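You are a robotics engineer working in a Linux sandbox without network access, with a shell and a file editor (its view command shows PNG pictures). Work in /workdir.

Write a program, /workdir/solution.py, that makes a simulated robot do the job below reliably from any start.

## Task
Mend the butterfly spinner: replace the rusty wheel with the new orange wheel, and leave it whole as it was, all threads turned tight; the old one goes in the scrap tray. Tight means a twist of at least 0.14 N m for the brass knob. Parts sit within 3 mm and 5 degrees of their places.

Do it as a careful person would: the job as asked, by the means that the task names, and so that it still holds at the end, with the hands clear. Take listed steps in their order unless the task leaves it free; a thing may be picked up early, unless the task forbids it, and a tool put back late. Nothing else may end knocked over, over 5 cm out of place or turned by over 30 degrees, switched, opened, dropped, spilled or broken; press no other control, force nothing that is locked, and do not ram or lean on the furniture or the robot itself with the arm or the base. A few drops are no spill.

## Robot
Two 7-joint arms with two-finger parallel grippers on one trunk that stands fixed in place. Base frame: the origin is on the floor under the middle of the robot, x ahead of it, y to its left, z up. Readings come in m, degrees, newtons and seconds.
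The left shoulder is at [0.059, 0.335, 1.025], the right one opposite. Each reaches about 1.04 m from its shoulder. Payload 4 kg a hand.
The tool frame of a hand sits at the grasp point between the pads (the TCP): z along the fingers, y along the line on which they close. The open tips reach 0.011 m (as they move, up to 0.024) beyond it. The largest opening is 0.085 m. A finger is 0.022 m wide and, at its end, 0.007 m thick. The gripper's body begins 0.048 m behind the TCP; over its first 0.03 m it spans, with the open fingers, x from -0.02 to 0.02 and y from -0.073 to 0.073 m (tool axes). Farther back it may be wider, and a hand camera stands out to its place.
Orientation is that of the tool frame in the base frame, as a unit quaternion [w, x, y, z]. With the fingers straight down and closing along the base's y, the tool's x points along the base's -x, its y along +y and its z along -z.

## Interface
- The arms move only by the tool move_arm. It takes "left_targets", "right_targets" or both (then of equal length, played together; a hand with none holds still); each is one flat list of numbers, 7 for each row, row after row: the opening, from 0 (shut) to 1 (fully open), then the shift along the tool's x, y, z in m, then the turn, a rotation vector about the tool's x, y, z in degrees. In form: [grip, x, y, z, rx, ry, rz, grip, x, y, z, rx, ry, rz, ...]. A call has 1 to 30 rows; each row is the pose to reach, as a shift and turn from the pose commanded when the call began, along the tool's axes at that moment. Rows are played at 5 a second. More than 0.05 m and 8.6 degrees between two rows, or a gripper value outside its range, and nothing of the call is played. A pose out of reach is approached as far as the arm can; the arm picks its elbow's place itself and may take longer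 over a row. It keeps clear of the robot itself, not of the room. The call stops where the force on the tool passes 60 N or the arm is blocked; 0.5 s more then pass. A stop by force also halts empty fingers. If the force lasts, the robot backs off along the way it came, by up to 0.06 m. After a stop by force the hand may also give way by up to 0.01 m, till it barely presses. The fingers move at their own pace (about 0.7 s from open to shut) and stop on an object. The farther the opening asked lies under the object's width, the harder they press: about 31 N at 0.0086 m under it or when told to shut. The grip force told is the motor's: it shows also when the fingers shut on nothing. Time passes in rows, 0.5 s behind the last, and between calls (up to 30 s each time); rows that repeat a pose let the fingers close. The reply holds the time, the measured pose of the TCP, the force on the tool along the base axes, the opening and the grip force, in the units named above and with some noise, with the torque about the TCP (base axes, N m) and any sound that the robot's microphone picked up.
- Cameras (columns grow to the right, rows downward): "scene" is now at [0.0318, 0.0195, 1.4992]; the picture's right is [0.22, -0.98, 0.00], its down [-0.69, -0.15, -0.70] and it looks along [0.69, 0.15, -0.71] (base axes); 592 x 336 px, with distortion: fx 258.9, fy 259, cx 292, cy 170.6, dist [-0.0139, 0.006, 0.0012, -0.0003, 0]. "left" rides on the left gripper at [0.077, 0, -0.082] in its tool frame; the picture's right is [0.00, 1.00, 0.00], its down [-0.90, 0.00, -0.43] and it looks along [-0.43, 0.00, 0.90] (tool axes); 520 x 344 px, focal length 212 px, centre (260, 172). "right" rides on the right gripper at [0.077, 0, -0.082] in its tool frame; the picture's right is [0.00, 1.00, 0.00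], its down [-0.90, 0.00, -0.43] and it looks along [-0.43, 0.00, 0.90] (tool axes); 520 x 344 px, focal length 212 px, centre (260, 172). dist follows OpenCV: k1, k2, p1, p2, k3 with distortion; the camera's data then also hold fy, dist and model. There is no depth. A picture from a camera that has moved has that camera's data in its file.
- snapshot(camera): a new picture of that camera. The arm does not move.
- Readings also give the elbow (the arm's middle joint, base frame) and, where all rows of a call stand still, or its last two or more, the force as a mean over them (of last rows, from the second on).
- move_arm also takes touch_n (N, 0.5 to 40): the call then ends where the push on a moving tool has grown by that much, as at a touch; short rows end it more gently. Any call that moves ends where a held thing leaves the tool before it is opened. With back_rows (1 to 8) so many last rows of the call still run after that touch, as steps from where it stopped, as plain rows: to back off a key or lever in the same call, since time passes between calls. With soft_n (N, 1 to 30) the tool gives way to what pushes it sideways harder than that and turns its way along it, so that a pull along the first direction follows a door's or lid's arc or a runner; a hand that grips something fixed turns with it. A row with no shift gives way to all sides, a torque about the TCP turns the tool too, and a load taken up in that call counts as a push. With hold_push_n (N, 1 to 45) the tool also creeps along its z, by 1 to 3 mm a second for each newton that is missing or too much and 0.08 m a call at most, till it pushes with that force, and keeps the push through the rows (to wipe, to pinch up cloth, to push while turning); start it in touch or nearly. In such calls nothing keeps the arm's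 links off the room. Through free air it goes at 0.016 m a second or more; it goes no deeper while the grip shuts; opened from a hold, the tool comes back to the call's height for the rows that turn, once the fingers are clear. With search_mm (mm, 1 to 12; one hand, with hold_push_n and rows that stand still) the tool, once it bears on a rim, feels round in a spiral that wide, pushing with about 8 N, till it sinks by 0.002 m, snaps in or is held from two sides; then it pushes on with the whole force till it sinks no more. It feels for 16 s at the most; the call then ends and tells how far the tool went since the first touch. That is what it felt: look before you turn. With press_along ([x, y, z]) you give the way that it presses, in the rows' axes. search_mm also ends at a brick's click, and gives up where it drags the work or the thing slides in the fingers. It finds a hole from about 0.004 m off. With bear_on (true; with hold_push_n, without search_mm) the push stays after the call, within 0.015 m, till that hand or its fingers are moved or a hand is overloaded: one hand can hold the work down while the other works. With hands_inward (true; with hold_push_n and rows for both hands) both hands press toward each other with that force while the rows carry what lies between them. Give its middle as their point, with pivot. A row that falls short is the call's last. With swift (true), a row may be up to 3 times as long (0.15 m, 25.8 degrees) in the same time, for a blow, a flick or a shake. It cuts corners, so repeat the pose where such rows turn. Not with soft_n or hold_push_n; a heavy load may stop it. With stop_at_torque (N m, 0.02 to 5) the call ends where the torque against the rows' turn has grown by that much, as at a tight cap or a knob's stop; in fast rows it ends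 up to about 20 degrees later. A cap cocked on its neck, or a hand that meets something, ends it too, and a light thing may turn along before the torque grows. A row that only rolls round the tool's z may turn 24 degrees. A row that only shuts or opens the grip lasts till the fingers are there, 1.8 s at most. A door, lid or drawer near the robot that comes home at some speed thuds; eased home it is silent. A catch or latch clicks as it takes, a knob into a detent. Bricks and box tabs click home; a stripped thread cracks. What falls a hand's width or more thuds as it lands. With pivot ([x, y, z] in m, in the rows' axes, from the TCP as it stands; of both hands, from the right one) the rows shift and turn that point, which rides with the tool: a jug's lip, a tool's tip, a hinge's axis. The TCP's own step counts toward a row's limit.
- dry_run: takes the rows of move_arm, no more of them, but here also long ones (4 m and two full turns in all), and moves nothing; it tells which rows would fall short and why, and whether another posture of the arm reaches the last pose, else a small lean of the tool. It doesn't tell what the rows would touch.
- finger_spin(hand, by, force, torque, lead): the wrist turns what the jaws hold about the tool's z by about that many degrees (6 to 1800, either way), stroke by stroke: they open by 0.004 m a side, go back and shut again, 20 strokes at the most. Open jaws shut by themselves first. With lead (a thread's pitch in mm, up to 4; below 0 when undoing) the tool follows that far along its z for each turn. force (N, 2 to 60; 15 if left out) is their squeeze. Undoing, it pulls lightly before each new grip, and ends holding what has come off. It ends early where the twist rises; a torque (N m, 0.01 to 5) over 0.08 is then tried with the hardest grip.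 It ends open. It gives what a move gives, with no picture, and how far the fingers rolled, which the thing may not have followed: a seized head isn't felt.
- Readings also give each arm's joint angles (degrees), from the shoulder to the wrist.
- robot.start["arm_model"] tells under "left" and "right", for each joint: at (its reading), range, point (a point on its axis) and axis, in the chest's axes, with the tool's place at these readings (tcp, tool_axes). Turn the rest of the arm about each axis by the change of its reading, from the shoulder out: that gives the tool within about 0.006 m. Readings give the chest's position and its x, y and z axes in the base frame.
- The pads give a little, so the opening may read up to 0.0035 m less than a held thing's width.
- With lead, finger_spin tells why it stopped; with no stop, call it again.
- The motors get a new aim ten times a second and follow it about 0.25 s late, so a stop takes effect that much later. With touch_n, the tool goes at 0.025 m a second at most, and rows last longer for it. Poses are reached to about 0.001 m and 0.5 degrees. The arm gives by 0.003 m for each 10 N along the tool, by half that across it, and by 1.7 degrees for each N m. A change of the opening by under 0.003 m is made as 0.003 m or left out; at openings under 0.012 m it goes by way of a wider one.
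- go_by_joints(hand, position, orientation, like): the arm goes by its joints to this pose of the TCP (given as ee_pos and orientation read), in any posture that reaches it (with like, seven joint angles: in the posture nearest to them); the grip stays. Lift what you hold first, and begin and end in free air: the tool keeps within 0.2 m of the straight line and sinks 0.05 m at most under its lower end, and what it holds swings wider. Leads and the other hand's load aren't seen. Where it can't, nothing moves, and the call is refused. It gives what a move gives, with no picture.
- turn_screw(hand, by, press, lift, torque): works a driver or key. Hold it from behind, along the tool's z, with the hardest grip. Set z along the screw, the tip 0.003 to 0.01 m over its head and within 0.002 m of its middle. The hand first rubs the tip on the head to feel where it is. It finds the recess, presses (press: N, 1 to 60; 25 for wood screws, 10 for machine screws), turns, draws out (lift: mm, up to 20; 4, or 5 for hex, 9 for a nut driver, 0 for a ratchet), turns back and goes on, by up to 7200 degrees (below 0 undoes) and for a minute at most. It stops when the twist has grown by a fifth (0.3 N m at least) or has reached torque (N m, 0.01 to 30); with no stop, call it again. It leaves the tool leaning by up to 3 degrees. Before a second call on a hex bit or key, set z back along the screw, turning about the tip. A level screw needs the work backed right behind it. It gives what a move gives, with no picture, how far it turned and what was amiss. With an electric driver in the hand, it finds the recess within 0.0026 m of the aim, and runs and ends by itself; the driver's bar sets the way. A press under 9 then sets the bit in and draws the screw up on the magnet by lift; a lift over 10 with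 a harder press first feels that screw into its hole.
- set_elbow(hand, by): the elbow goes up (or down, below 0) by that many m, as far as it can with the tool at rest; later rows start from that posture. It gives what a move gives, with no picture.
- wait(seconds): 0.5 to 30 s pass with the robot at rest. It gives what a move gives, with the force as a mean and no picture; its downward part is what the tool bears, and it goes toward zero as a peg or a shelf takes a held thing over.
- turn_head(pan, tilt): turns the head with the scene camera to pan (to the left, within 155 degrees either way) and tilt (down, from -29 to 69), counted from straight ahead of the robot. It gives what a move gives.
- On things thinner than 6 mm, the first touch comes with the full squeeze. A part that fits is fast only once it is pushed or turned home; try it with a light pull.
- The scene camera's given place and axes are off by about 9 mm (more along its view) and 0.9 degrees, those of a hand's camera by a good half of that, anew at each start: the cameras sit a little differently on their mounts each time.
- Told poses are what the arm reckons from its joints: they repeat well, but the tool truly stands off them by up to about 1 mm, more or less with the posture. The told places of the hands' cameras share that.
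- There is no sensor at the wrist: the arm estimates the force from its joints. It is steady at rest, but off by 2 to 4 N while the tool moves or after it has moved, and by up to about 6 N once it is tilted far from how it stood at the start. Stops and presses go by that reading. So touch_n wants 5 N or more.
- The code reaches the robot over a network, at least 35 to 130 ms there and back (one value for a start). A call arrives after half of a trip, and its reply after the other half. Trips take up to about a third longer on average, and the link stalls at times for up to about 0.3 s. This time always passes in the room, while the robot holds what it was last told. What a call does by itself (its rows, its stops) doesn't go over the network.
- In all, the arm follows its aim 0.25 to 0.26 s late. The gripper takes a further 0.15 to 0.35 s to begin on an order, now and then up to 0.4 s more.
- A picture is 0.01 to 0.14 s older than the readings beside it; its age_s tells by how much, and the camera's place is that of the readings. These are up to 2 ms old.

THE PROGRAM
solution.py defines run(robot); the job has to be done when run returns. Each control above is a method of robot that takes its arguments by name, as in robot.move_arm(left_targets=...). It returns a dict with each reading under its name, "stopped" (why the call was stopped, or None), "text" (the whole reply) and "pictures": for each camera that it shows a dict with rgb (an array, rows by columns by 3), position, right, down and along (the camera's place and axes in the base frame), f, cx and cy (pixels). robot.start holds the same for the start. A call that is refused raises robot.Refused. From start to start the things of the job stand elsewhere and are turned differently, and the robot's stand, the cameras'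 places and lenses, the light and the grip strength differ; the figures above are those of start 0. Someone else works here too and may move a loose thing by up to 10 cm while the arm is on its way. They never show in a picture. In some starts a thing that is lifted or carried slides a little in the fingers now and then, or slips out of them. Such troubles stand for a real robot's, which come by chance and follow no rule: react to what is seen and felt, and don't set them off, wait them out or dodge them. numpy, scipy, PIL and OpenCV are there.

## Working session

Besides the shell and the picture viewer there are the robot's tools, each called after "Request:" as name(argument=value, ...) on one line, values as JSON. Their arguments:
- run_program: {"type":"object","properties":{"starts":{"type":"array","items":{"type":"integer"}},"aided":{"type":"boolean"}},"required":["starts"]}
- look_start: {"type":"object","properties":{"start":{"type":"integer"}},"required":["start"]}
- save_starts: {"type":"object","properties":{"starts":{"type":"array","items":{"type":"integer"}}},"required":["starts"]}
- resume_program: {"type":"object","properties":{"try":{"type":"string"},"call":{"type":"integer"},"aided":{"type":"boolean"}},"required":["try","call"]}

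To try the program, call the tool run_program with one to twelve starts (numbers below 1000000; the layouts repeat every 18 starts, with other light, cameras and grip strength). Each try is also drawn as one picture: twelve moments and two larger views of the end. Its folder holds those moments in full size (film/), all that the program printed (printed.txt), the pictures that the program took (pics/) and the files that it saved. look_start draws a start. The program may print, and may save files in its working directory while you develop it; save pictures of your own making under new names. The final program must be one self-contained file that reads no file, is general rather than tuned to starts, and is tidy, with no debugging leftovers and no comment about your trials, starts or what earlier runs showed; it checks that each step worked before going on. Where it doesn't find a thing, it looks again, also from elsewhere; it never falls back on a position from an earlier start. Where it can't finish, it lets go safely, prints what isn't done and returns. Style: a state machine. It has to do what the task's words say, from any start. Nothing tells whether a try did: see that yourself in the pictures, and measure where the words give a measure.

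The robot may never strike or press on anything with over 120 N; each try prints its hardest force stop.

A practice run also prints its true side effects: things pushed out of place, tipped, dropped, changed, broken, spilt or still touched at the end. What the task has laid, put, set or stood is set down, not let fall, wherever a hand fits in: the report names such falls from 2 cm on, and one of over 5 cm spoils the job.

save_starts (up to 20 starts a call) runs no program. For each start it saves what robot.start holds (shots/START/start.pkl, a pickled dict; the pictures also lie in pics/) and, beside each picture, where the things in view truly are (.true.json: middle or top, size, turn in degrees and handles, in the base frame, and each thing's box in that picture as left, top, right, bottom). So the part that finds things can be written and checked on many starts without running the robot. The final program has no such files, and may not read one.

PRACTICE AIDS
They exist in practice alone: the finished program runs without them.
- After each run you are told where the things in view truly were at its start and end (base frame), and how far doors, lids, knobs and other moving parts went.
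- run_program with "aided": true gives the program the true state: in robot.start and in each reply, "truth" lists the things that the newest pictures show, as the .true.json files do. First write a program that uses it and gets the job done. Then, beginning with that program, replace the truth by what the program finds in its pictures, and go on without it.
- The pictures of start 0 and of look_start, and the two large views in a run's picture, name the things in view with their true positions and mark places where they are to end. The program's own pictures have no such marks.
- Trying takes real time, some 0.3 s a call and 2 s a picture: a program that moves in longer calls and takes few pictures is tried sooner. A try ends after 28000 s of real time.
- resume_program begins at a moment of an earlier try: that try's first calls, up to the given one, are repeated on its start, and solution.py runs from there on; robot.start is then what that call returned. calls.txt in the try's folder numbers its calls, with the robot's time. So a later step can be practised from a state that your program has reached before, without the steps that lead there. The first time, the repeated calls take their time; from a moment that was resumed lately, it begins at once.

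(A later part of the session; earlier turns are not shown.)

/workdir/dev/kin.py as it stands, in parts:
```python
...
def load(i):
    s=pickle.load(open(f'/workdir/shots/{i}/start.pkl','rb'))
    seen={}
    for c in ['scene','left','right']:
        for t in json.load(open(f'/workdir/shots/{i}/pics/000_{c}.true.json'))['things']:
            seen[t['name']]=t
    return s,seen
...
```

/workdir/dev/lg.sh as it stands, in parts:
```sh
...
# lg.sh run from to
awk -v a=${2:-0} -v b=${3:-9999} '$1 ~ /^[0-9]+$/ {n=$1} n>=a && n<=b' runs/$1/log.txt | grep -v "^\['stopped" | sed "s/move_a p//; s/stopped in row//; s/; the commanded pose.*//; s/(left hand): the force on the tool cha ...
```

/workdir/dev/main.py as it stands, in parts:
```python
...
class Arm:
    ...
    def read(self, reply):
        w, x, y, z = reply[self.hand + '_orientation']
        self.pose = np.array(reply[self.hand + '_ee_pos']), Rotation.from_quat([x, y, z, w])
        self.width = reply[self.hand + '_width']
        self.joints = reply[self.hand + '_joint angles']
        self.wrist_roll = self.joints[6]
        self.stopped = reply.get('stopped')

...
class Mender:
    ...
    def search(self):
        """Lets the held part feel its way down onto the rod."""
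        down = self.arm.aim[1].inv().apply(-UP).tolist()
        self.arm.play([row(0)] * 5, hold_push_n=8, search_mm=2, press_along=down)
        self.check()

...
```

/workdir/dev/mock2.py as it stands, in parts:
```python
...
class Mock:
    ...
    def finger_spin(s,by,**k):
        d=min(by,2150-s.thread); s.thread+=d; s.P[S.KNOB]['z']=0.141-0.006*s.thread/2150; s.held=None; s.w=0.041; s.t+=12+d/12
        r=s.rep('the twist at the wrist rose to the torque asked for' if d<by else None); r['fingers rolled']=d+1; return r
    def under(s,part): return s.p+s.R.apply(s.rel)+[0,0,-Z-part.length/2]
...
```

View /workdir/runs/019_start399/film.png

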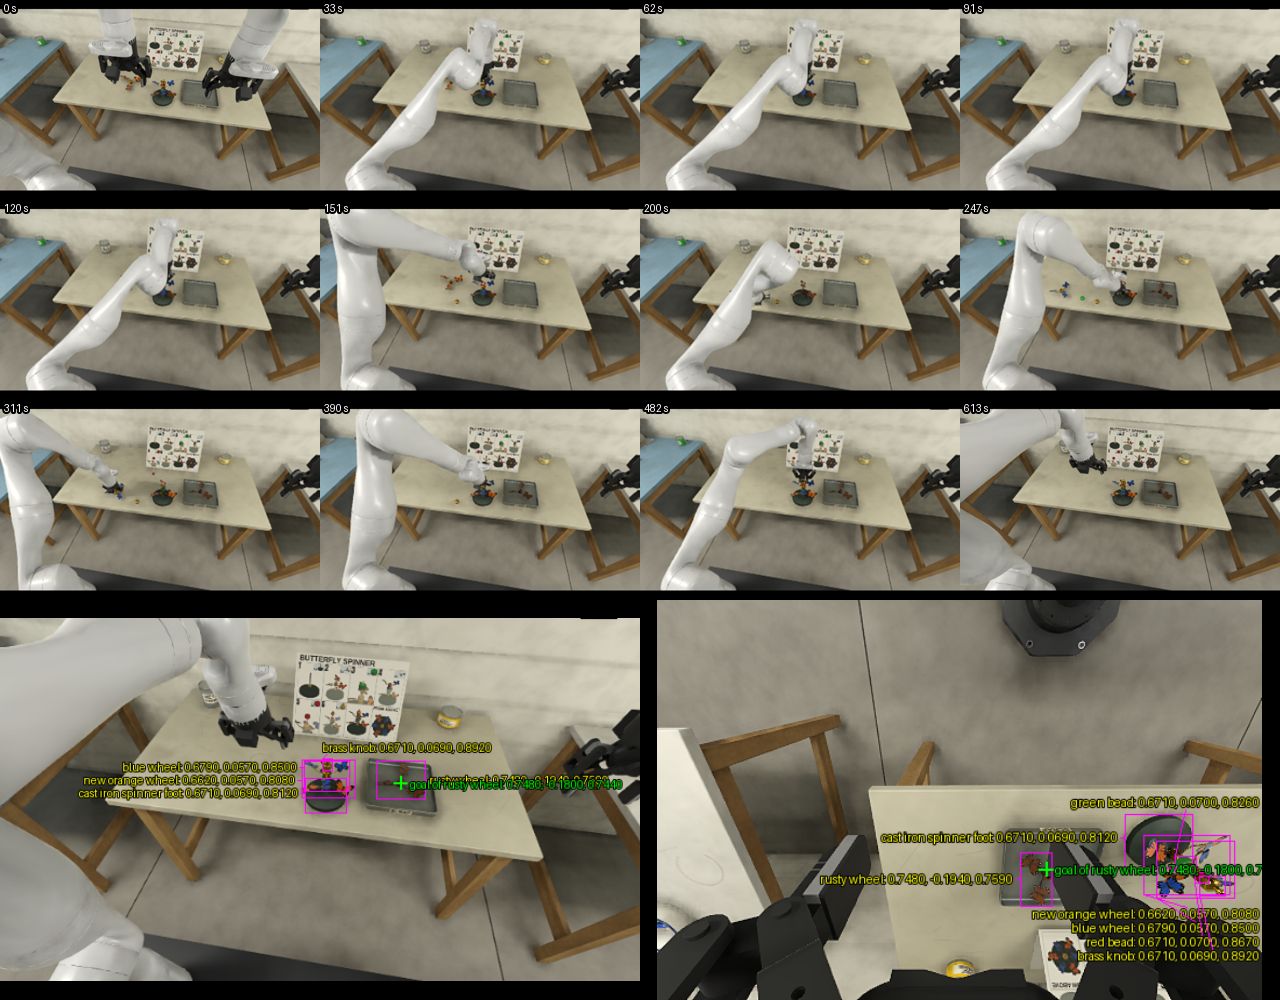

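```bash
cd /workdir && grep -n '^## \|wheel_yaw\|!!' runs/019_start406/log.txt | sed 's/  */ /g' | tr '\n' '|' | cut -c1-5000; echo; echo; grep -n '^## \|wheel_yaw\|!!' runs/019_start397/log.txt | sed 's/  */ /g' | tr '\n' '|' | cut -c1-3500
```

```text
1:## SURVEY |9:## GAUGE |17: = wheel_yaw ('rusty wheel', -2.5)|18: = wheel_yaw ('blue wheel', 57.6)|19:## UNSCREW |62:## PARK brass knob|70:## INSPECT |74: = wheel_yaw ('blue wheel', 57.5)|75:## TAKE |81:## PARK red bead|89:## INSPECT |93: = wheel_yaw ('blue wheel', 57.2)|94:## TAKE |100:## PARK blue wheel|108:## INSPECT |112:## TAKE |118:## PARK green bead|126:## INSPECT |130:## TAKE |136:## SCRAP rusty wheel|148:## INSPECT |152:## FETCH |157: = wheel_yaw ('orange wheel', -10.1)|165:## THREAD orange wheel|168:!! Setback('the orange wheel slipped out of the fingers')|169:## RECOVER |171:## INSPECT |177:## RESCUE |193:## PARK orange wheel|201:## INSPECT |207:## FETCH |212: = wheel_yaw ('orange wheel', 25.5)|220:## THREAD orange wheel|228:## INSPECT |233: = wheel_yaw ('orange wheel', -2.7)|234:## FETCH |245:## THREAD green bead|253:## INSPECT |258: = wheel_yaw ('orange wheel', -2.8)|259:## FETCH |264: = wheel_yaw ('blue wheel', -24.5)|272:## THREAD blue wheel|280:## INSPECT |285: = wheel_yaw ('orange wheel', -2.9)|286: = wheel_yaw ('blue wheel', -54.3)|287:## ALIGN |296:## INSPECT |301: = wheel_yaw ('orange wheel', -2.9)|302: = wheel_yaw ('blue wheel', -53.8)|303:## ALIGN |312:## INSPECT |317: = wheel_yaw ('orange wheel', -7.2)|318: = wheel_yaw ('blue wheel', 29.3)|319:## TAKE |325:## PARK blue wheel|333:## INSPECT |337: = wheel_yaw ('orange wheel', -7.4)|338:## TAKE |344:## PARK green bead|352:## INSPECT |356: = wheel_yaw ('orange wheel', -7.4)|357:## ALIGN |366:## INSPECT |371: = wheel_yaw ('orange wheel', -3.0)|372:## FETCH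 |383:## THREAD green bead|392:## INSPECT |397: = wheel_yaw ('orange wheel', -3.1)|398:## FETCH |403: = wheel_yaw ('blue wheel', 51.8)|411:## THREAD blue wheel|419:## INSPECT |424: = wheel_yaw ('orange wheel', -2.9)|425: = wheel_yaw ('blue wheel', 57.0)|426:## FETCH |437:## THREAD red bead|446:## INSPECT |451: = wheel_yaw ('orange wheel', -3.2)|452: = wheel_yaw ('blue wheel', 56.8)|453:## FETCH |464:## SCREW brass knob|495:## TIGHTEN |501:## INSPECT |505: = wheel_yaw ('orange wheel', -3.0)|506: = wheel_yaw ('blue wheel', 56.8)|507:## RECOVER |


1:## SURVEY |9:## GAUGE |17: = wheel_yaw ('rusty wheel', 24.6)|18: = wheel_yaw ('blue wheel', -36.0)|19:## UNSCREW |62:## PARK brass knob|70:## INSPECT |74: = wheel_yaw ('blue wheel', -36.2)|75:## TAKE |81:## PARK red bead|89:## INSPECT |93: = wheel_yaw ('blue wheel', -36.2)|94:## TAKE |100:## PARK blue wheel|108:## INSPECT |112:## TAKE |118:## PARK green bead|126:## INSPECT |130:## TAKE |136:## SCRAP rusty wheel|148:## INSPECT |152:## FETCH |157: = wheel_yaw ('orange wheel', -35.4)|165:## THREAD orange wheel|173:## INSPECT |178: = wheel_yaw ('orange wheel', 25.3)|179:## FETCH |190:## THREAD green bead|199:## INSPECT |204: = wheel_yaw ('orange wheel', 25.3)|205:## FETCH |210: = wheel_yaw ('blue wheel', 2.3)|218:## THREAD blue wheel|226:## INSPECT |231: = wheel_yaw ('orange wheel', 25.3)|232: = wheel_yaw ('blue wheel', -38.5)|233:## ALIGN |242:## INSPECT |247: = wheel_yaw ('orange wheel', 25.3)|248: = wheel_yaw ('blue wheel', -33.7)|249:## ALIGN |258:## INSPECT |263: = wheel_yaw ('orange wheel', 25.4)|264: = wheel_yaw ('blue wheel', -32.6)|265:## ALIGN |274:## INSPECT |279: = wheel_yaw ('orange wheel', 25.4)|280: = wheel_yaw ('blue wheel', -34.2)|281:## FETCH |292:## THREAD red bead|303:## INSPECT |308: = wheel_yaw ('orange wheel',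 25.4)|309: = wheel_yaw ('blue wheel', -34.1)|310:## FETCH |321:## SCREW brass knob|342:## TIGHTEN |347:## INSPECT |351: = wheel_yaw ('orange wheel', 25.3)|352: = wheel_yaw ('blue wheel', -34.0)|353:## RECOVER |
```

```bash
cd /workdir && awk '/^## FETCH/{c++} c>=3' runs/019_start399/log.txt | grep -v "^\['stopped" | sed "s/move_a p//; s/stopped in row//; s/; the commanded pose.*//; s/(left hand): the force on the tool changed by as much as was asked/TOUCH/; s/, /,/g; s/{'touch_n': \([0-9]*\)}/t\1/; s/  */ /g; s/ j \[[^]]*\] e [0-9.]*//" | cut -c1-150 | head -190
```

```text
## FETCH 
 145 277.3 [603.3,469.7,949.9] F [0.4,0.6,1.1] w 85.3 
 146 pic 
 = find_wheel ('blue wheel',[660.0,496.0])
 = body ('blue wheel',[658.9,496.2])
 = wheel_yaw ('blue wheel',-13.9)
 = headings [26.0,-13.7]
 147 280.1 [649.0,492.6,802.3] F [0.9,0.1,1.8] w 43.3 
 148 pic 
 = body ('blue wheel',[658.9,496.6])
 149 281.5 [652.0,494.2,804.4] F [0.9,-0.3,1.3] w 39.2 
 150 283.3 [652.3,493.9,776.1] F [0.2,1.0,2.2] w 39.2 t9 
 151 284.6 [652.2,494.0,776.0] F [0.2,1.3,2.1] w 22.8 
## THREAD blue wheel
 152 286.8 [657.4,302.3,932.3] F [-0.1,-0.1,2.1] w 0.0 9 (left hand): the held thing left the tool
 153 288.0 wait p [657.6,302.2,932.1] F [0.9,0.9,1.6] w 0.0 {'seconds': 0.7} 
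!! Setback('the blue wheel slipped out of the fingers')
## RECOVER 
 154 289.1 [657.6,302.2,932.1] F [1.0,0.9,1.5] w 16.0 
## INSPECT 
 155 290.7 [660.9,71.1,947.9] F [-0.4,1.1,0.3] w 85.3 
 156 pic 
 = foot ('',[671.0,69.1])
## RESCUE 
 157 293.1 [539.8,200.1,1077.3] F [0.6,0.9,0.7] w 85.3 
 158 pic 
 159 295.5 [540.7,500.2,1077.5] F [0.6,1.0,1.1] w 85.3 
 160 pic 
 161 299.6 [539.8,-48.5,1079.7] F [-0.1,0.5,1.7] w 85.3 
 162 pic 
 163 303.8 [604.6,370.5,947.2] F [-0.1,1.2,1.3] w 85.3 
 164 pic 
 = seek ('blue wheel',[663.0,388.0,750.0],[0.12,0.0,0.99])
 = best_grip ('z',[0.39,0.05,-0.92],'y',[0.1,-0.99,-0.01],'lean',30,1,'gap',35.0,'c',0.0)
 165 306.4 [648.7,386.0,925.8] F [-0.7,-0.1,1.4] w 45.2 
 166 307.8 [648.3,386.0,832.7] F [-0.8,0.8,0.6] w 45.2 
 167 310.9 [660.2,387.3,775.2] F [-1.0,0.3,2.1] w 45.2 t8 
 168 312.6 [659.9,387.2,774.9] F [-1.1,0.4,1.8] w 23.9 
 169 315.1 [659.9,387.2,968.9] F [0.5,0.5,1.2] w 23.9 
## PARK blue wheel
 170 317.8 [869.8,327.0,818.4] F [0.2,0.7,0.4] w 23.9 
 171 320.5 [871.3,326.8,775.1] F [-1.0,1.2,2.0] w 23.7 t5 11 TOUCH
 172 321.7 [871.3,326.5,775.2] F [-0.7,1.0,2.1] w 39.6 
 173 322.8 [870.1,327.3,835.6] F [-0.6,0.1,0.5] w 39.6 
 174 324.4 [816.5,317.8,947.8] F [-0.6,0.3,1.5] w 85.3 
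 175 pic 
 = find_wheel ('blue wheel',[879.0,331.0])
## INSPECT 
 176 327.2 [661.8,72.4,946.3] F [-0.5,1.0,1.4] w 85.3 
 177 pic 
 = foot ('',[671.0,69.3])
 = wheel_yaw ('orange wheel',7.4)
## FETCH 
 178 330.0 [819.5,318.8,949.8] F [0.2,0.5,1.8] w 85.3 
 179 pic 
 = find_wheel ('blue wheel',[879.0,331.0])
 = body ('blue wheel',[876.4,328.9])
 = wheel_yaw ('blue wheel',-12.2)
 = headings [20.6,-20.9]
 180 332.7 [867.1,326.7,802.1] F [0.2,-0.4,1.5] w 43.5 
 181 pic 
 = body ('blue wheel',[876.3,328.7])
 182 334.1 [869.0,326.7,804.0] F [0.3,-0.1,1.7] w 39.6 
 183 335.8 [869.5,325.6,776.3] F [-0.4,0.3,3.4] w 39.6 t9 
 184 337.0 [869.5,326.0,776.2] F [-0.6,0.7,3.2] w 22.8 
## THREAD blue wheel
 185 340.5 [664.9,71.7,931.9] F [-0.6,0.6,0.1] w 22.8 
 186 pic 
 = body ('blue wheel',[672.1,68.9])
 = foot ('',[671.5,69.4])
 187 344.3 [664.0,72.3,872.4] F [0.2,-0.4,3.1] w 22.8 t7 14 TOUCH
 188 345.6 [663.8,71.2,872.2] F [-0.2,-1.0,1.0] w 38.8 
 189 347.3 [664.0,71.5,926.0] F [1.2,0.8,1.6] w 39.2 
## INSPECT 
 190 348.1 [664.4,71.9,947.2] F [0.1,0.9,1.2] w 39.2 
 191 349.4 [661.7,71.6,948.2] F [-0.5,0.8,1.6] w 85.3 
 192 pic 
 = foot ('',[670.7,69.3])
 = wheel_yaw ('orange wheel',7.5)
 = wheel_yaw ('blue wheel',-55.9)
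## ALIGN 
 193 351.0 [664.1,70.2,932.2] F [-0.4,0.4,1.5] w 39.6 
 194 351.9 [663.6,72.2,891.4] F [0.3,1.4,2.5] w 39.6 
 195 353.3 [663.3,70.5,872.1] F [-0.3,0.6,2.0] w 39.6 t9 
 196 354.6 [663.3,70.7,872.1] F [-0.1,1.2,2.0] w 22.8 
 197 355.6 [662.9,70.6,873.9] F [0.2,1.1,1.2] w 22.8 
 198 356.4 [663.2,70.6,872.0] F [0.2,1.0,2.4] w 22.8 t6 
 199 357.5 [663.0,70.3,870.9] F [-0.3,0.3,0.6] w 39.2 
 200 358.6 [663.6,70.7,926.3] F [0.7,0.9,0.9] w 39.2 
## INSPECT 
 201 359.5 [663.5,69.6,948.2] F [0.8,0.5,-0.5] w 39.2 
 202 360.8 [660.4,72.0,948.3] F [1.2,1.4,1.2] w 85.3 
 203 pic 
 = foot ('',[671.1,69.4])
 = wheel_yaw ('orange wheel',7.5)
 = wheel_yaw ('blue wheel',-51.4)
## ALIGN 
 204 362.4 [663.9,70.4,931.7] F [0.3,1.3,2.3] w 39.2 
 205 363.4 [664.2,71.4,891.7] F [0.2,1.7,1.9] w 39.2 
 206 364.7 [664.3,70.2,872.3] F [-0.7,0.3,2.4] w 39.2 t9 
 207 366.1 [664.3,71.0,872.3] F [0.3,0.6,1.5] w 22.8 
 208 367.0 [664.3,71.4,874.4] F [0.8,0.5,0.7] w 22.8 
 209 367.9 [664.4,71.3,872.3] F [0.6,0.2,3.2] w 22.8 t6 
 210 369.1 [664.0,70.1,870.6] F [-0.1,-1.3,0.3] w 38.8 
 211 370.0 [664.4,71.0,925.3] F [1.2,0.6,1.5] w 39.2 
## INSPECT 
 212 370.8 [664.1,71.4,947.8] F [0.3,1.1,1.0] w 39.2 
 213 372.1 [661.8,71.8,948.8] F [1.1,0.9,1.6] w 85.3 
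 214 pic 
 = foot ('',[671.0,69.1])
 = wheel_yaw ('orange wheel',7.5)
 = wheel_yaw ('blue wheel',-54.5)
## FETCH 
 215 373.8 [840.2,171.4,946.8] F [-1.1,0.5,1.1] w 85.3 
 216 pic 
 = find_small ('red bead',[900.0,172.0])
 = headings [-1.0,-13.5]
 217 375.7 [889.1,172.9,803.4] F [-0.5,0.8,1.2] w 42.0 
 218 pic 
 = body ('red bead',[900.8,172.2])
 219 377.1 [893.4,172.1,796.6] F [-1.3,1.6,1.4] w 37.9 
 220 378.8 [894.5,172.9,768.2] F [-0.9,0.0,1.9] w 37.9 t9 
 221 380.2 [894.2,172.8,768.2] F [-0.4,0.3,2.1] w 21.6 
## THREAD red bead
 222 382.8 [663.6,72.7,923.8] F [0.1,0.3,1.0] w 21.6 
 223 pic 
 = body ('red bead',[670.0,71.2])
 = foot ('',[670.6,68.7])
 224 384.9 [665.2,69.3,903.3] F [0.5,1.2,2.3] w 21.6 t7 8 TOUCH
 225 386.2 [665.2,69.8,903.0] F [0.2,1.4,1.5] w 21.1 t10 3 TOUCH
 226 389.5 [664.2,70.3,888.5] F [-0.2,3.4,2.4] w 21.1 {'hold_push_n': 8,'search_mm': 2,'press_along': [-0.6185478714942214,0.0015128214620539066,0.785
 227 390.3 [664.2,70.4,888.4] F [-1.8,3.4,5.3] w 21.1 t10 
 228 391.8 [664.1,70.4,888.4] F [-0.1,2.1,1.4] w 37.2 
 229 392.8 [663.9,70.8,925.4] F [-0.9,0.9,0.7] w 37.2 
## INSPECT 
 230 393.7 [664.2,70.6,948.4] F [-0.1,0.3,0.9] w 37.2 
 231 395.1 [661.0,71.4,948.1] F [0.3,1.0,0.7] w 85.3 
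 232 pic 
 = foot ('',[670.9,69.3])
 = wheel_yaw ('orange wheel',7.5)
 = wheel_yaw ('blue wheel',-54.4)
## FETCH 
 233 396.8 [545.5,232.5,948.3] F [0.7,-0.2,2.5] w 85.3 
 234 pic 
 = find_small ('brass knob',[606.0,232.0])
 = headings [-0.7,-13.5]
 235 399.6 [596.0,232.6,802.3] F [-0.1,1.0,0.7] w 47.2 
 236 pic 
 = body ('brass knob',None)
!! Setback('the brass knob does not stand where it was seen')
## RECOVER 
 237 401.7 [595.8,232.1,921.2] F [0.0,0.9,1.3] w 47.2 
## INSPECT 
 238 402.9 [596.1,232.8,948.2] F [0.8,0.7,1.5] w 47.2 
 239 404.2 [661.0,70.9,947.8] F [-0.1,1.0,2.1] w 85.3 
 240 pic 
 = foot ('',[670.8,69.1])
 = wheel_yaw ('orange wheel',7.6)
 = wheel_yaw ('blue wheel',-54.2)
## FETCH 
 241 406.6 [546.4,233.5,947.7] F [-0.2,1.1,2.1] w 85.3 
 242 pic 
 = find_small ('brass knob',[594.0,160.0])
!! Setback('the brass knob is hard to get at')
## RECOVER 
## INSPECT 
 243 409.0 [660.6,71.7,948.1] F [-0.6,1.4,1.0] w 85.3 
 244 pic 
 = foot ('',[670.8,69.5])
## RESCUE 
 245 411.3 [540.1,199.5,1077.1] F [-0.2,1.5,2.3] w 85.3 
 246 pic 
 247 413.6 [539.6,500.5,1077.7] F [-0.3,0.0,1.3] w 85.3 
 248 pic 
 249 417.1 [540.1,-50.6,1078.4] F [0.3,1.4,1.7] w 85.3 
 250 pic 
 251 419.1 [533.4,168.4,947.7] F [0.5,1.2,0.9] w 85.3 
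 252 pic 
 = seek ('brass knob',[594.0,160.0,753.0],[0.0,0.0,1.0])
 = best_grip ('z',[0.56,-0.32,-0.77],'y',[-0.5,-0.87,0.0],'lean',40,1,'gap',10.0,'c',0.1)
 253 420.9 [572.0,173.9,925.8] F [-0.2,2.2,1.1] w 49.1 
 254 422.6 [570.9,172.7,822.7] F [-0.3,1.3,1.0] w 49.1 
 255 425.6 [587.9,163.5,770.2] F [-0.4,1.5,1.5] w 49.1 t8 
 256 426.9 [587.9,163.6,770.3] F [-0.3,1.1,1.5] w 27.2 
 257 429.4 [588.0,163.4,933.2] F [0.3,1.6,-0.3] w 27.2 
## PARK brass knob
 258 433.0 [671.9,433.7,808.1] F [-0.2,0.6,1.7] w 27.2 
 259 435.4 [670.7,433.7,771.7] F [0.2,0.9,2.2] w 27.2 t5 9 TOUCH
 260 436.6 [670.7,433.6,771.6] F [0.3,1.0,1.7] w 43.3 
 261 437.5 [670.4,434.3,831.2] F [0.4,2.3,0.0] w 43.3 
```

```bash
cd /workdir && sed -n 259,336p runs/019_start406/log.txt | grep -v "^\['stopped" | sed "s/move_a p//; s/stopped in row//; s/; the commanded pose.*//; s/(left hand): the force on the tool changed by as much as was asked/TOUCH/; s/, /,/g; s/{'touch_n': \([0-9]*\)}/t\1/; s/  */ /g" | cut -c1-170; cat dev/show.py
```

```text
## FETCH 
 182 356.9 [717.7,471.4,945.1] F [-1.2,-0.5,-1.0] w 84.7 j [-2,34,10,93,11,18,-24] e 1.37 
 183 pic 
 = find_wheel ('blue wheel',[777.0,496.0])
 = body ('blue wheel',[775.4,496.8])
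 = wheel_yaw ('blue wheel',-24.5)
 = headings [22.7,-15.3]
 184 359.1 [765.7,494.3,803.0] F [-1.0,-0.5,-1.3] w 43.2 j [-4,52,11,87,9,4,-24] e 1.28 
 185 pic 
 = body ('blue wheel',[776.3,497.1])
 186 360.5 [769.3,494.4,803.5] F [-1.7,-1.0,-0.8] w 39.1 j [-4,52,11,86,9,5,-24] e 1.28 
 187 362.3 [770.0,493.5,775.1] F [-0.5,0.3,0.0] w 39.1 j [-3,56,12,86,9,2,-25] e 1.26 t9 
 188 363.6 [769.9,493.6,775.2] F [-0.8,0.3,-0.1] w 23.5 j [-3,55,12,86,9,2,-25] e 1.26 
## THREAD blue wheel
 189 367.0 [626.4,67.3,932.4] F [-0.7,0.5,-1.8] w 23.1 j [36,30,10,104,18,11,-30] e 1.39 
 190 pic 
 = body ('blue wheel',[631.8,66.7])
 = foot ('',[632.5,65.9])
 191 370.4 [627.5,67.0,871.2] F [-1.0,1.8,3.7] w 23.1 j [39,36,15,107,17,0,-32] e 1.36 t7 
 192 371.6 [626.4,65.9,867.7] F [-1.2,-2.1,-1.0] w 38.8 j [39,37,15,107,17,-0,-32] e 1.36 
 193 372.7 [627.0,67.0,925.0] F [-0.1,0.4,-1.8] w 39.1 j [36,30,11,104,18,9,-30] e 1.39 
## INSPECT 
 194 373.6 [627.2,67.5,946.5] F [-0.9,0.5,-1.5] w 39.1 j [35,28,9,103,17,13,-29] e 1.4 
 195 374.9 [622.9,68.5,946.8] F [-0.9,0.1,-2.0] w 85.3 j [36,28,10,103,17,12,-29] e 1.4 
 196 pic 
 = foot ('',[632.5,65.9])
 = wheel_yaw ('orange wheel',-2.9)
 = wheel_yaw ('blue wheel',-54.3)
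## ALIGN 
 197 376.3 [625.8,66.8,931.1] F [-0.9,1.0,0.2] w 39.1 j [42,30,17,103,17,12,-35] e 1.39 
 198 377.4 [625.3,66.8,891.3] F [-0.6,-0.3,-1.8] w 39.1 j [44,35,19,106,17,6,-37] e 1.37 
 199 379.8 [625.6,66.8,871.2] F [-0.9,-0.5,0.9] w 39.1 j [45,37,20,106,16,2,-37] e 1.36 t9 
 200 381.1 [624.7,67.3,869.4] F [-2.8,-1.7,-0.6] w 22.8 j [45,37,20,107,16,2,-37] e 1.36 
 201 382.1 [624.9,68.5,871.5] F [-2.0,-0.9,-1.9] w 22.8 j [33,36,9,108,22,-0,-30] e 1.37 
 202 382.9 [624.9,68.3,869.6] F [-2.6,-1.1,-0.2] w 22.8 j [34,36,10,108,22,-1,-31] e 1.36 t6 
 203 384.0 [625.8,67.3,869.7] F [-0.7,-2.7,-1.3] w 38.8 j [34,36,10,108,22,-1,-30] e 1.37 
 204 385.7 [625.9,67.8,923.9] F [-1.1,0.3,-1.0] w 39.1 j [30,30,4,105,22,8,-29] e 1.39 
## INSPECT 
 205 386.5 [625.7,68.2,947.2] F [-1.3,0.1,-1.3] w 39.1 j [26,28,-1,103,25,12,-31] e 1.4 
 206 387.9 [622.5,68.3,946.5] F [-1.0,1.0,-1.3] w 84.7 j [33,28,5,103,25,13,-36] e 1.4 
 207 pic 
 = foot ('',[632.5,66.1])
 = wheel_yaw ('orange wheel',-2.9)
 = wheel_yaw ('blue wheel',-53.8)
## ALIGN 
 208 389.5 [625.8,67.4,931.5] F [-1.3,0.8,-0.9] w 39.4 j [40,30,13,103,25,13,-43] e 1.39 
 209 391.2 [626.2,67.3,892.1] F [-1.1,-0.4,-1.4] w 39.4 j [42,34,17,105,26,6,-45] e 1.37 
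 210 392.8 [625.7,66.9,872.6] F [-0.8,-0.2,0.2] w 39.1 j [44,37,20,106,25,3,-46] e 1.36 t9 
 211 394.1 [625.4,67.2,872.0] F [-1.6,-1.4,-2.0] w 23.5 j [44,37,19,106,25,3,-46] e 1.36 
 212 395.3 [625.4,67.9,873.6] F [-0.9,-0.8,-1.5] w 23.5 j [33,35,8,108,31,-0,-39] e 1.37 
 213 396.0 [625.9,67.5,871.6] F [-1.1,-0.1,-1.9] w 22.8 j [33,36,9,108,30,-0,-39] e 1.37 t6 
 214 397.2 [625.7,68.7,870.7] F [-0.8,-0.2,-1.3] w 39.1 j [33,36,9,108,30,-1,-39] e 1.37 
 215 398.9 [626.1,68.5,925.0] F [-0.8,0.4,-1.6] w 39.1 j [27,30,-0,104,30,9,-36] e 1.39 
## INSPECT 
 216 399.7 [625.4,69.0,946.4] F [-0.5,0.5,-0.9] w 39.1 j [24,28,-4,103,29,13,-34] e 1.4 
 217 401.0 [622.7,69.1,947.0] F [-0.8,0.8,-1.0] w 84.7 j [31,28,3,103,29,14,-40] e 1.4 
 218 pic 
 = foot ('',[632.9,66.1])
 = wheel_yaw ('orange wheel',-7.2)
 = wheel_yaw ('blue wheel',29.3)
## TAKE 
 219 402.5 [625.9,67.5,931.5] F [-1.0,1.2,-1.2] w 39.4 j [33,30,6,104,30,11,-42] e 1.39 
 220 403.5 [626.4,68.4,891.7] F [-0.5,0.5,-0.5] w 39.4 j [37,34,12,106,31,4,-44] e 1.37 
 221 405.8 [625.6,68.2,871.5] F [-0.5,0.3,-2.0] w 39.4 j [39,36,15,108,30,0,-45] e 1.36 t9 
 222 407.2 [625.4,67.8,871.5] F [-1.2,0.0,-2.2] w 22.8 j [39,36,15,107,30,0,-45] e 1.36 
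 223 408.6 [625.6,68.2,932.0] F [-0.1,-0.6,-1.7] w 22.8 j [33,29,6,104,30,11,-41] e 1.39 
## PARK blue wheel
 224 410.9 [737.1,267.5,816.4] F [-2.1,0.1,-1.5] w 22.8 j [17,47,13,97,28,-0,-43] e 1.31 
 225 413.6 [736.0,266.4,775.3] F [-1.8,1.1,0.3] w 22.8 j [20,52,17,98,25,-6,-44] e 1.28 t5 11 TOUCH
 226 414.8 [736.4,267.5,775.2] F [-1.4,-0.1,-0.5] w 39.1 j [20,52,17,98,25,-6,-44] e 1.28 
 227 415.8 [735.8,267.4,835.4] F [-0.1,0.1,-2.2] w 39.1 j [16,45,12,97,27,2,-42] e 1.32 
 228 417.4 [684.7,263.3,947.2] F [-0.7,-0.1,-0.9] w 85.3 j [14,29,6,101,26,14,-38] e 1.39 
 229 pic 
 = find_wheel ('blue wheel',[747.0,268.0])
## INSPECT 
 230 419.1 [623.8,68.4,947.0] F [-0.3,0.4,-1.6] w 85.3 j [32,28,5,103,28,14,-39] e 1.4 
 231 pic 
 = foot ('',[632.5,65.7])
import sys,pickle,cv2,numpy as np
# usage: show.py run out scale crop(x0,y0,x1,y1|all) cols tags...
run,out,sc,crop,cols=sys.argv[1:6]; sc=float(sc); cols=int(cols)
v=pickle.load(open(f'/workdir/runs/{run}/views.pkl','rb'))
tags=sys.argv[6:] or [d['tag'] for d in v]
ims=[]
for t in tags:
    for d in v:
        if d['tag']==t:
            im=d['pic']['rgb'][:,:,::-1]
            if crop!='all':
                x0,y0,x1,y1=map(int,crop.split(',')); im=im[y0:y1,x0:x1]
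            if d['pic']['down'][0]>0 and d['pic']['down'][2]>0: im=im[::-1,::-1]
            im=cv2.resize(np.ascontiguousarray(im),None,fx=sc,fy=sc,interpolation=cv2.INTER_CUBIC)
            cv2.putText(im,t,(5,20),0,0.6,(0,0,255),2); ims.append(im)
while len(ims)%cols: ims.append(ims[0]*0)
cv2.imwrite(f'/workdir/tmp/{out}.png',np.vstack([np.hstack(ims[k:k+cols]) for k in range(0,len(ims),cols)]))
```

```bash
cd /workdir && python3 dev/show.py 019_start406 a 3 160,20,360,220 2 196 207 218 231
```

```text
(no output)
```

View /workdir/tmp/a.png

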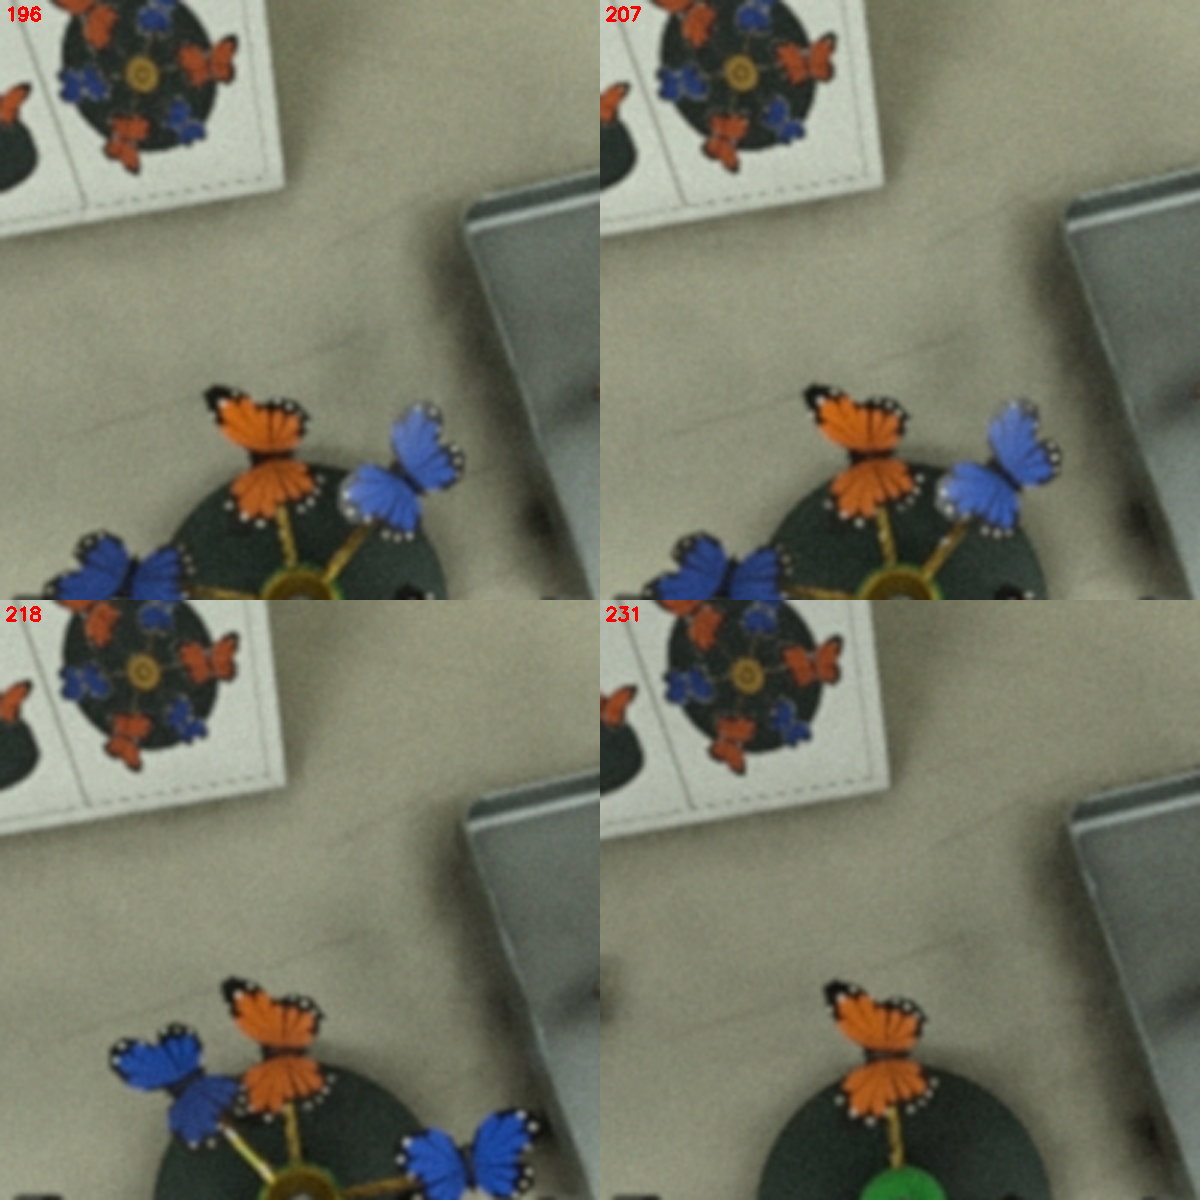

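```bash
cd /workdir && grep -il 'crack' runs/01[5-9]_*/log.txt; grep -ih 'sound\|thud\|click\|heard' runs/019_*/log.txt | sed 's/.*e 1\.[0-9]* //' | cut -c1-200 | sort | uniq -c; echo ---; for r in runs/019_*; do grep 'finger p' $r/log.txt | sed 's/.*lead.: 1.0}//; s/the twist at the wrist //' | tr '\n' ' ' | cut -c1-220; echo; done; echo ---; awk '/^## THREAD red/{f=1} f' runs/019_start405/log.txt | head -16 | cut -c1-150; python3 -m pyflakes dev/main.py 2>&1 | head; grep -n '#' dev/main.py | grep -v -- '-----' | cut -c1-140
```

```text
      1  stopped in row 9 (left hand): the held thing left the tool; the commanded pose is now the measured one ['heard: thud']
---
 rose to the torque asked for ['fingers rolled: 349.0', 'strokes: 5']  rose to the torque asked for ['fingers rolled: 1.0', 'strokes: 2'] 

 rose to the torque asked for ['fingers rolled: 349.0', 'strokes: 5']  rose to the torque asked for ['fingers rolled: 0.0', 'strokes: 2'] 

 rose to the torque asked for ['fingers rolled: 348.0', 'strokes: 5']  rose to the torque asked for ['fingers rolled: 1.0', 'strokes: 2'] 

 rose to the torque asked for ['fingers rolled: 388.0', 'strokes: 5']  rose to the torque asked for ['fingers rolled: 1.0', 'strokes: 2'] 

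 rose to the torque asked for ['fingers rolled: 358.0', 'strokes: 5']  rose to the torque asked for ['fingers rolled: 0.0', 'strokes: 2'] 

 rose to the torque asked for ['fingers rolled: 352.0', 'strokes: 5']  rose to the torque asked for ['fingers rolled: 0.0', 'strokes: 2'] 

 rose to the torque asked for ['fingers rolled: 368.0', 'strokes: 5']  rose to the torque asked for ['fingers rolled: 0.0', 'strokes: 2'] 

 rose to the torque asked for ['fingers rolled: 349.0', 'strokes: 5']  rose to the torque asked for ['fingers rolled: 0.0', 'strokes: 2'] 

 rose to the torque asked for ['fingers rolled: 343.0', 'strokes: 5']  rose to the torque asked for ['fingers rolled: 16.0', 'strokes: 2']  rose to the torque asked for ['fingers rolled: 1.0', 'strokes: 2'] 

 rose to the torque asked for ['fingers rolled: 353.0', 'strokes: 5']  rose to the torque asked for ['fingers rolled: 1.0', 'strokes: 2'] 

 rose to the torque asked for ['fingers rolled: 349.0', 'strokes: 5']  rose to the torque asked for ['fingers rolled: 16.0', 'strokes: 2']  rose to the torque asked for ['fingers rolled: 1.0', 'strokes: 2'] 

 rose to the torque asked for ['fingers rolled: 349.0', 'strokes: 5']  rose to the torque asked for ['fingers rolled: 18.0', 'strokes: 2']  rose to the torque asked for ['fingers rolled: 0.0', 'strokes: 2'] 

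---
## THREAD red bead
 187  327.9 move_a p [599.3, 149.8, 925.7] F [-0.6, -0.4, -0.4] w 21.3 j [25, 25, 2, 114, 65, 9, -76] e 1.41   
 188        pic 
            = body ('red bead', [606.9, 148.9])
            = foot ('', [604.0, 149.2])
 189  330.8 move_a p [595.9, 150.2, 889.3] F [0.2, -0.4, 1.5] w 21.3 j [49, 32, 35, 118, 68, -9, -86] e 1.38 {'touch_n': 7} stopped in row 9 (left han
 190  332.7 move_a p [594.5, 151.5, 889.4] F [0.9, -0.1, 0.3] w 37.1 j [49, 32, 36, 119, 68, -10, -85] e 1.38   
 191  334.0 move_a p [595.3, 150.8, 926.7] F [-0.5, -1.1, -0.3] w 37.1 j [22, 24, -1, 115, 68, 10, -79] e 1.41   
## INSPECT 
 192  334.7 move_a p [595.2, 151.4, 949.2] F [0.0, 0.2, 0.2] w 37.1 j [15, 22, -10, 113, 60, 15, -69] e 1.42   
 193  336.2 move_a p [593.6, 150.9, 948.6] F [0.1, -0.3, 0.2] w 85.1 j [16, 22, -11, 113, 59, 16, -69] e 1.41   
 194        pic 
            = foot ('', [604.1, 149.3])
            = wheel_yaw ('orange wheel', 34.4)
            = wheel_yaw ('blue wheel', -25.7)
## FETCH 
python3.13: No module named pyflakes
23:    tint: str         # colour of its round body
24:    edge: str         # colour that shows this body's outline best
25:    width: float      # opening of the fingers that hold it
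26:    length: float     # of its round body
27:    radius: float     # of its outline from above
28:    outline: float    # height of that outline over its underside
29:    seat: float       # height of its underside on the rod
30:    hold: float       # height of the finger tips over its underside
31:    lean: float = 38  # of the hand that holds it
32:    wings: str = ''   # colour of its butterflies
48:# The spinner and the tray
57:# The robot
65:# Balls (x, y, z, radius) that fill the half-open hand in the tool frame; the first four are the finger tips
71:# The way of working
82:# Each tint: a measure of colour that is zero on grey, and the share of the brightness from which it is certain
198:    seen: float          # share of the outline that was found
557:    stands: bool    # whether the part will stand when it is set down
558:    lean: float     # of the hand then
573:        self.stack = list(AS_FOUND)     # what is on the rod, from below
574:        self.places = {}                # where the parts that are off the rod were last seen
575:        self.strays = []                # those of them that have to be sought and stood up
576:        self.failed_grips = []          # the hand's turns with which the last of these could not be taken
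578:        self.lean = 0                   # of the hand while the held part is upright
579:        self.rod_heading = None         # the hand's heading that puts the held part on the right way round
583:        self.fetches = 0                # of the wanted part, since it was last wanted anew or stood up
828:        # Tips that are lifted clear of the table go forward too, so that the pads still cover the part.
926:            # Only the fingers are dark in every picture.
```

```bash
cd /workdir && python3 - <<'EOF'
import pickle,cv2,numpy as np,glob
ims=[]
for r in sorted(glob.glob('runs/019_*')):
    v=pickle.load(open(r+'/views.pkl','rb'))[-1]
    im=cv2.resize(np.ascontiguousarray(v['pic']['rgb'][130:310,170:350,::-1]),None,fx=1.8,fy=1.8,interpolation=cv2.INTER_CUBIC)
    cv2.putText(im,r[-3:],(5,20),0,0.6,(0,0,255),2); ims.append(im)
cv2.imwrite('tmp/ends.png',np.vstack([np.hstack(ims[k:k+4]) for k in range(0,12,4)]))
EOF
```

```text
(no output)
```

View /workdir/tmp/ends.png

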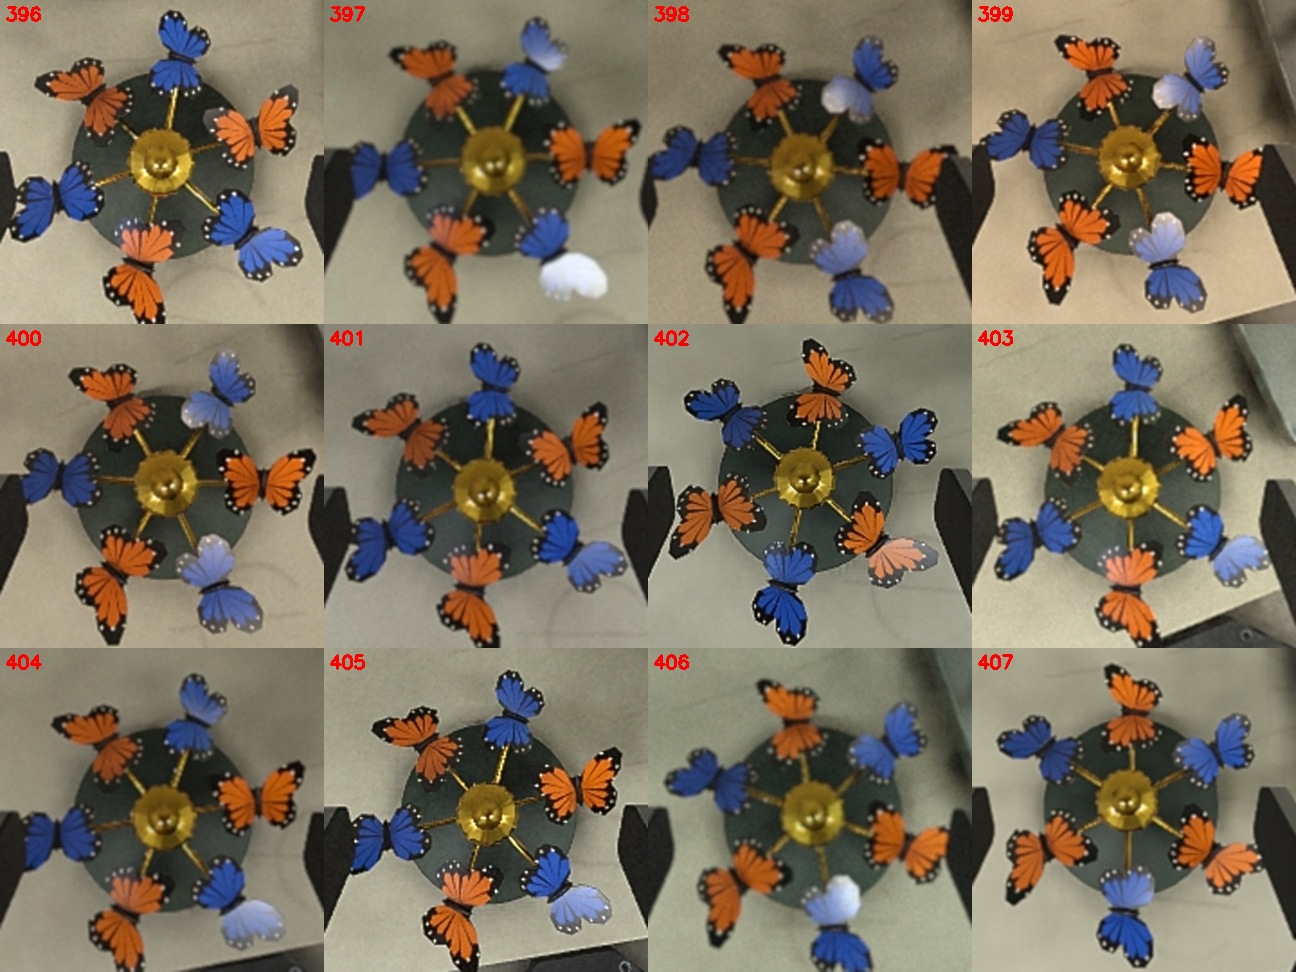

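```bash
cd /workdir && python3 - <<'EOF'
import ast,re,collections
src=open('dev/main.py').read(); t=ast.parse(src)
words=collections.Counter(re.findall(r'[A-Za-z_]\w*',src))
names=set()
for n in ast.walk(t):
    if isinstance(n,(ast.FunctionDef,ast.ClassDef)): names.add(n.name)
    if isinstance(n,ast.Name) and isinstance(n.ctx,ast.Store): names.add(n.id)
    if isinstance(n,ast.Attribute) and isinstance(n.ctx,ast.Store): names.add(n.attr)
    if isinstance(n,ast.alias): names.add(n.asname or n.name)
print('used once:',sorted(n for n in names if words[n]<2))
print([w for w in ('open','pickle','truth','load','sleep') if re.search(r'\b'+w+r'\(',src) or (w=='truth' and w in src)])
EOF
cp dev/main.py solution.py && wc -l solution.py
```

```text
used once: ['align', 'fetch', 'gauge', 'inspect', 'rescue', 'scrap', 'screw', 'survey', 'tighten', 'unscrew']
[]
1198 solution.py
```

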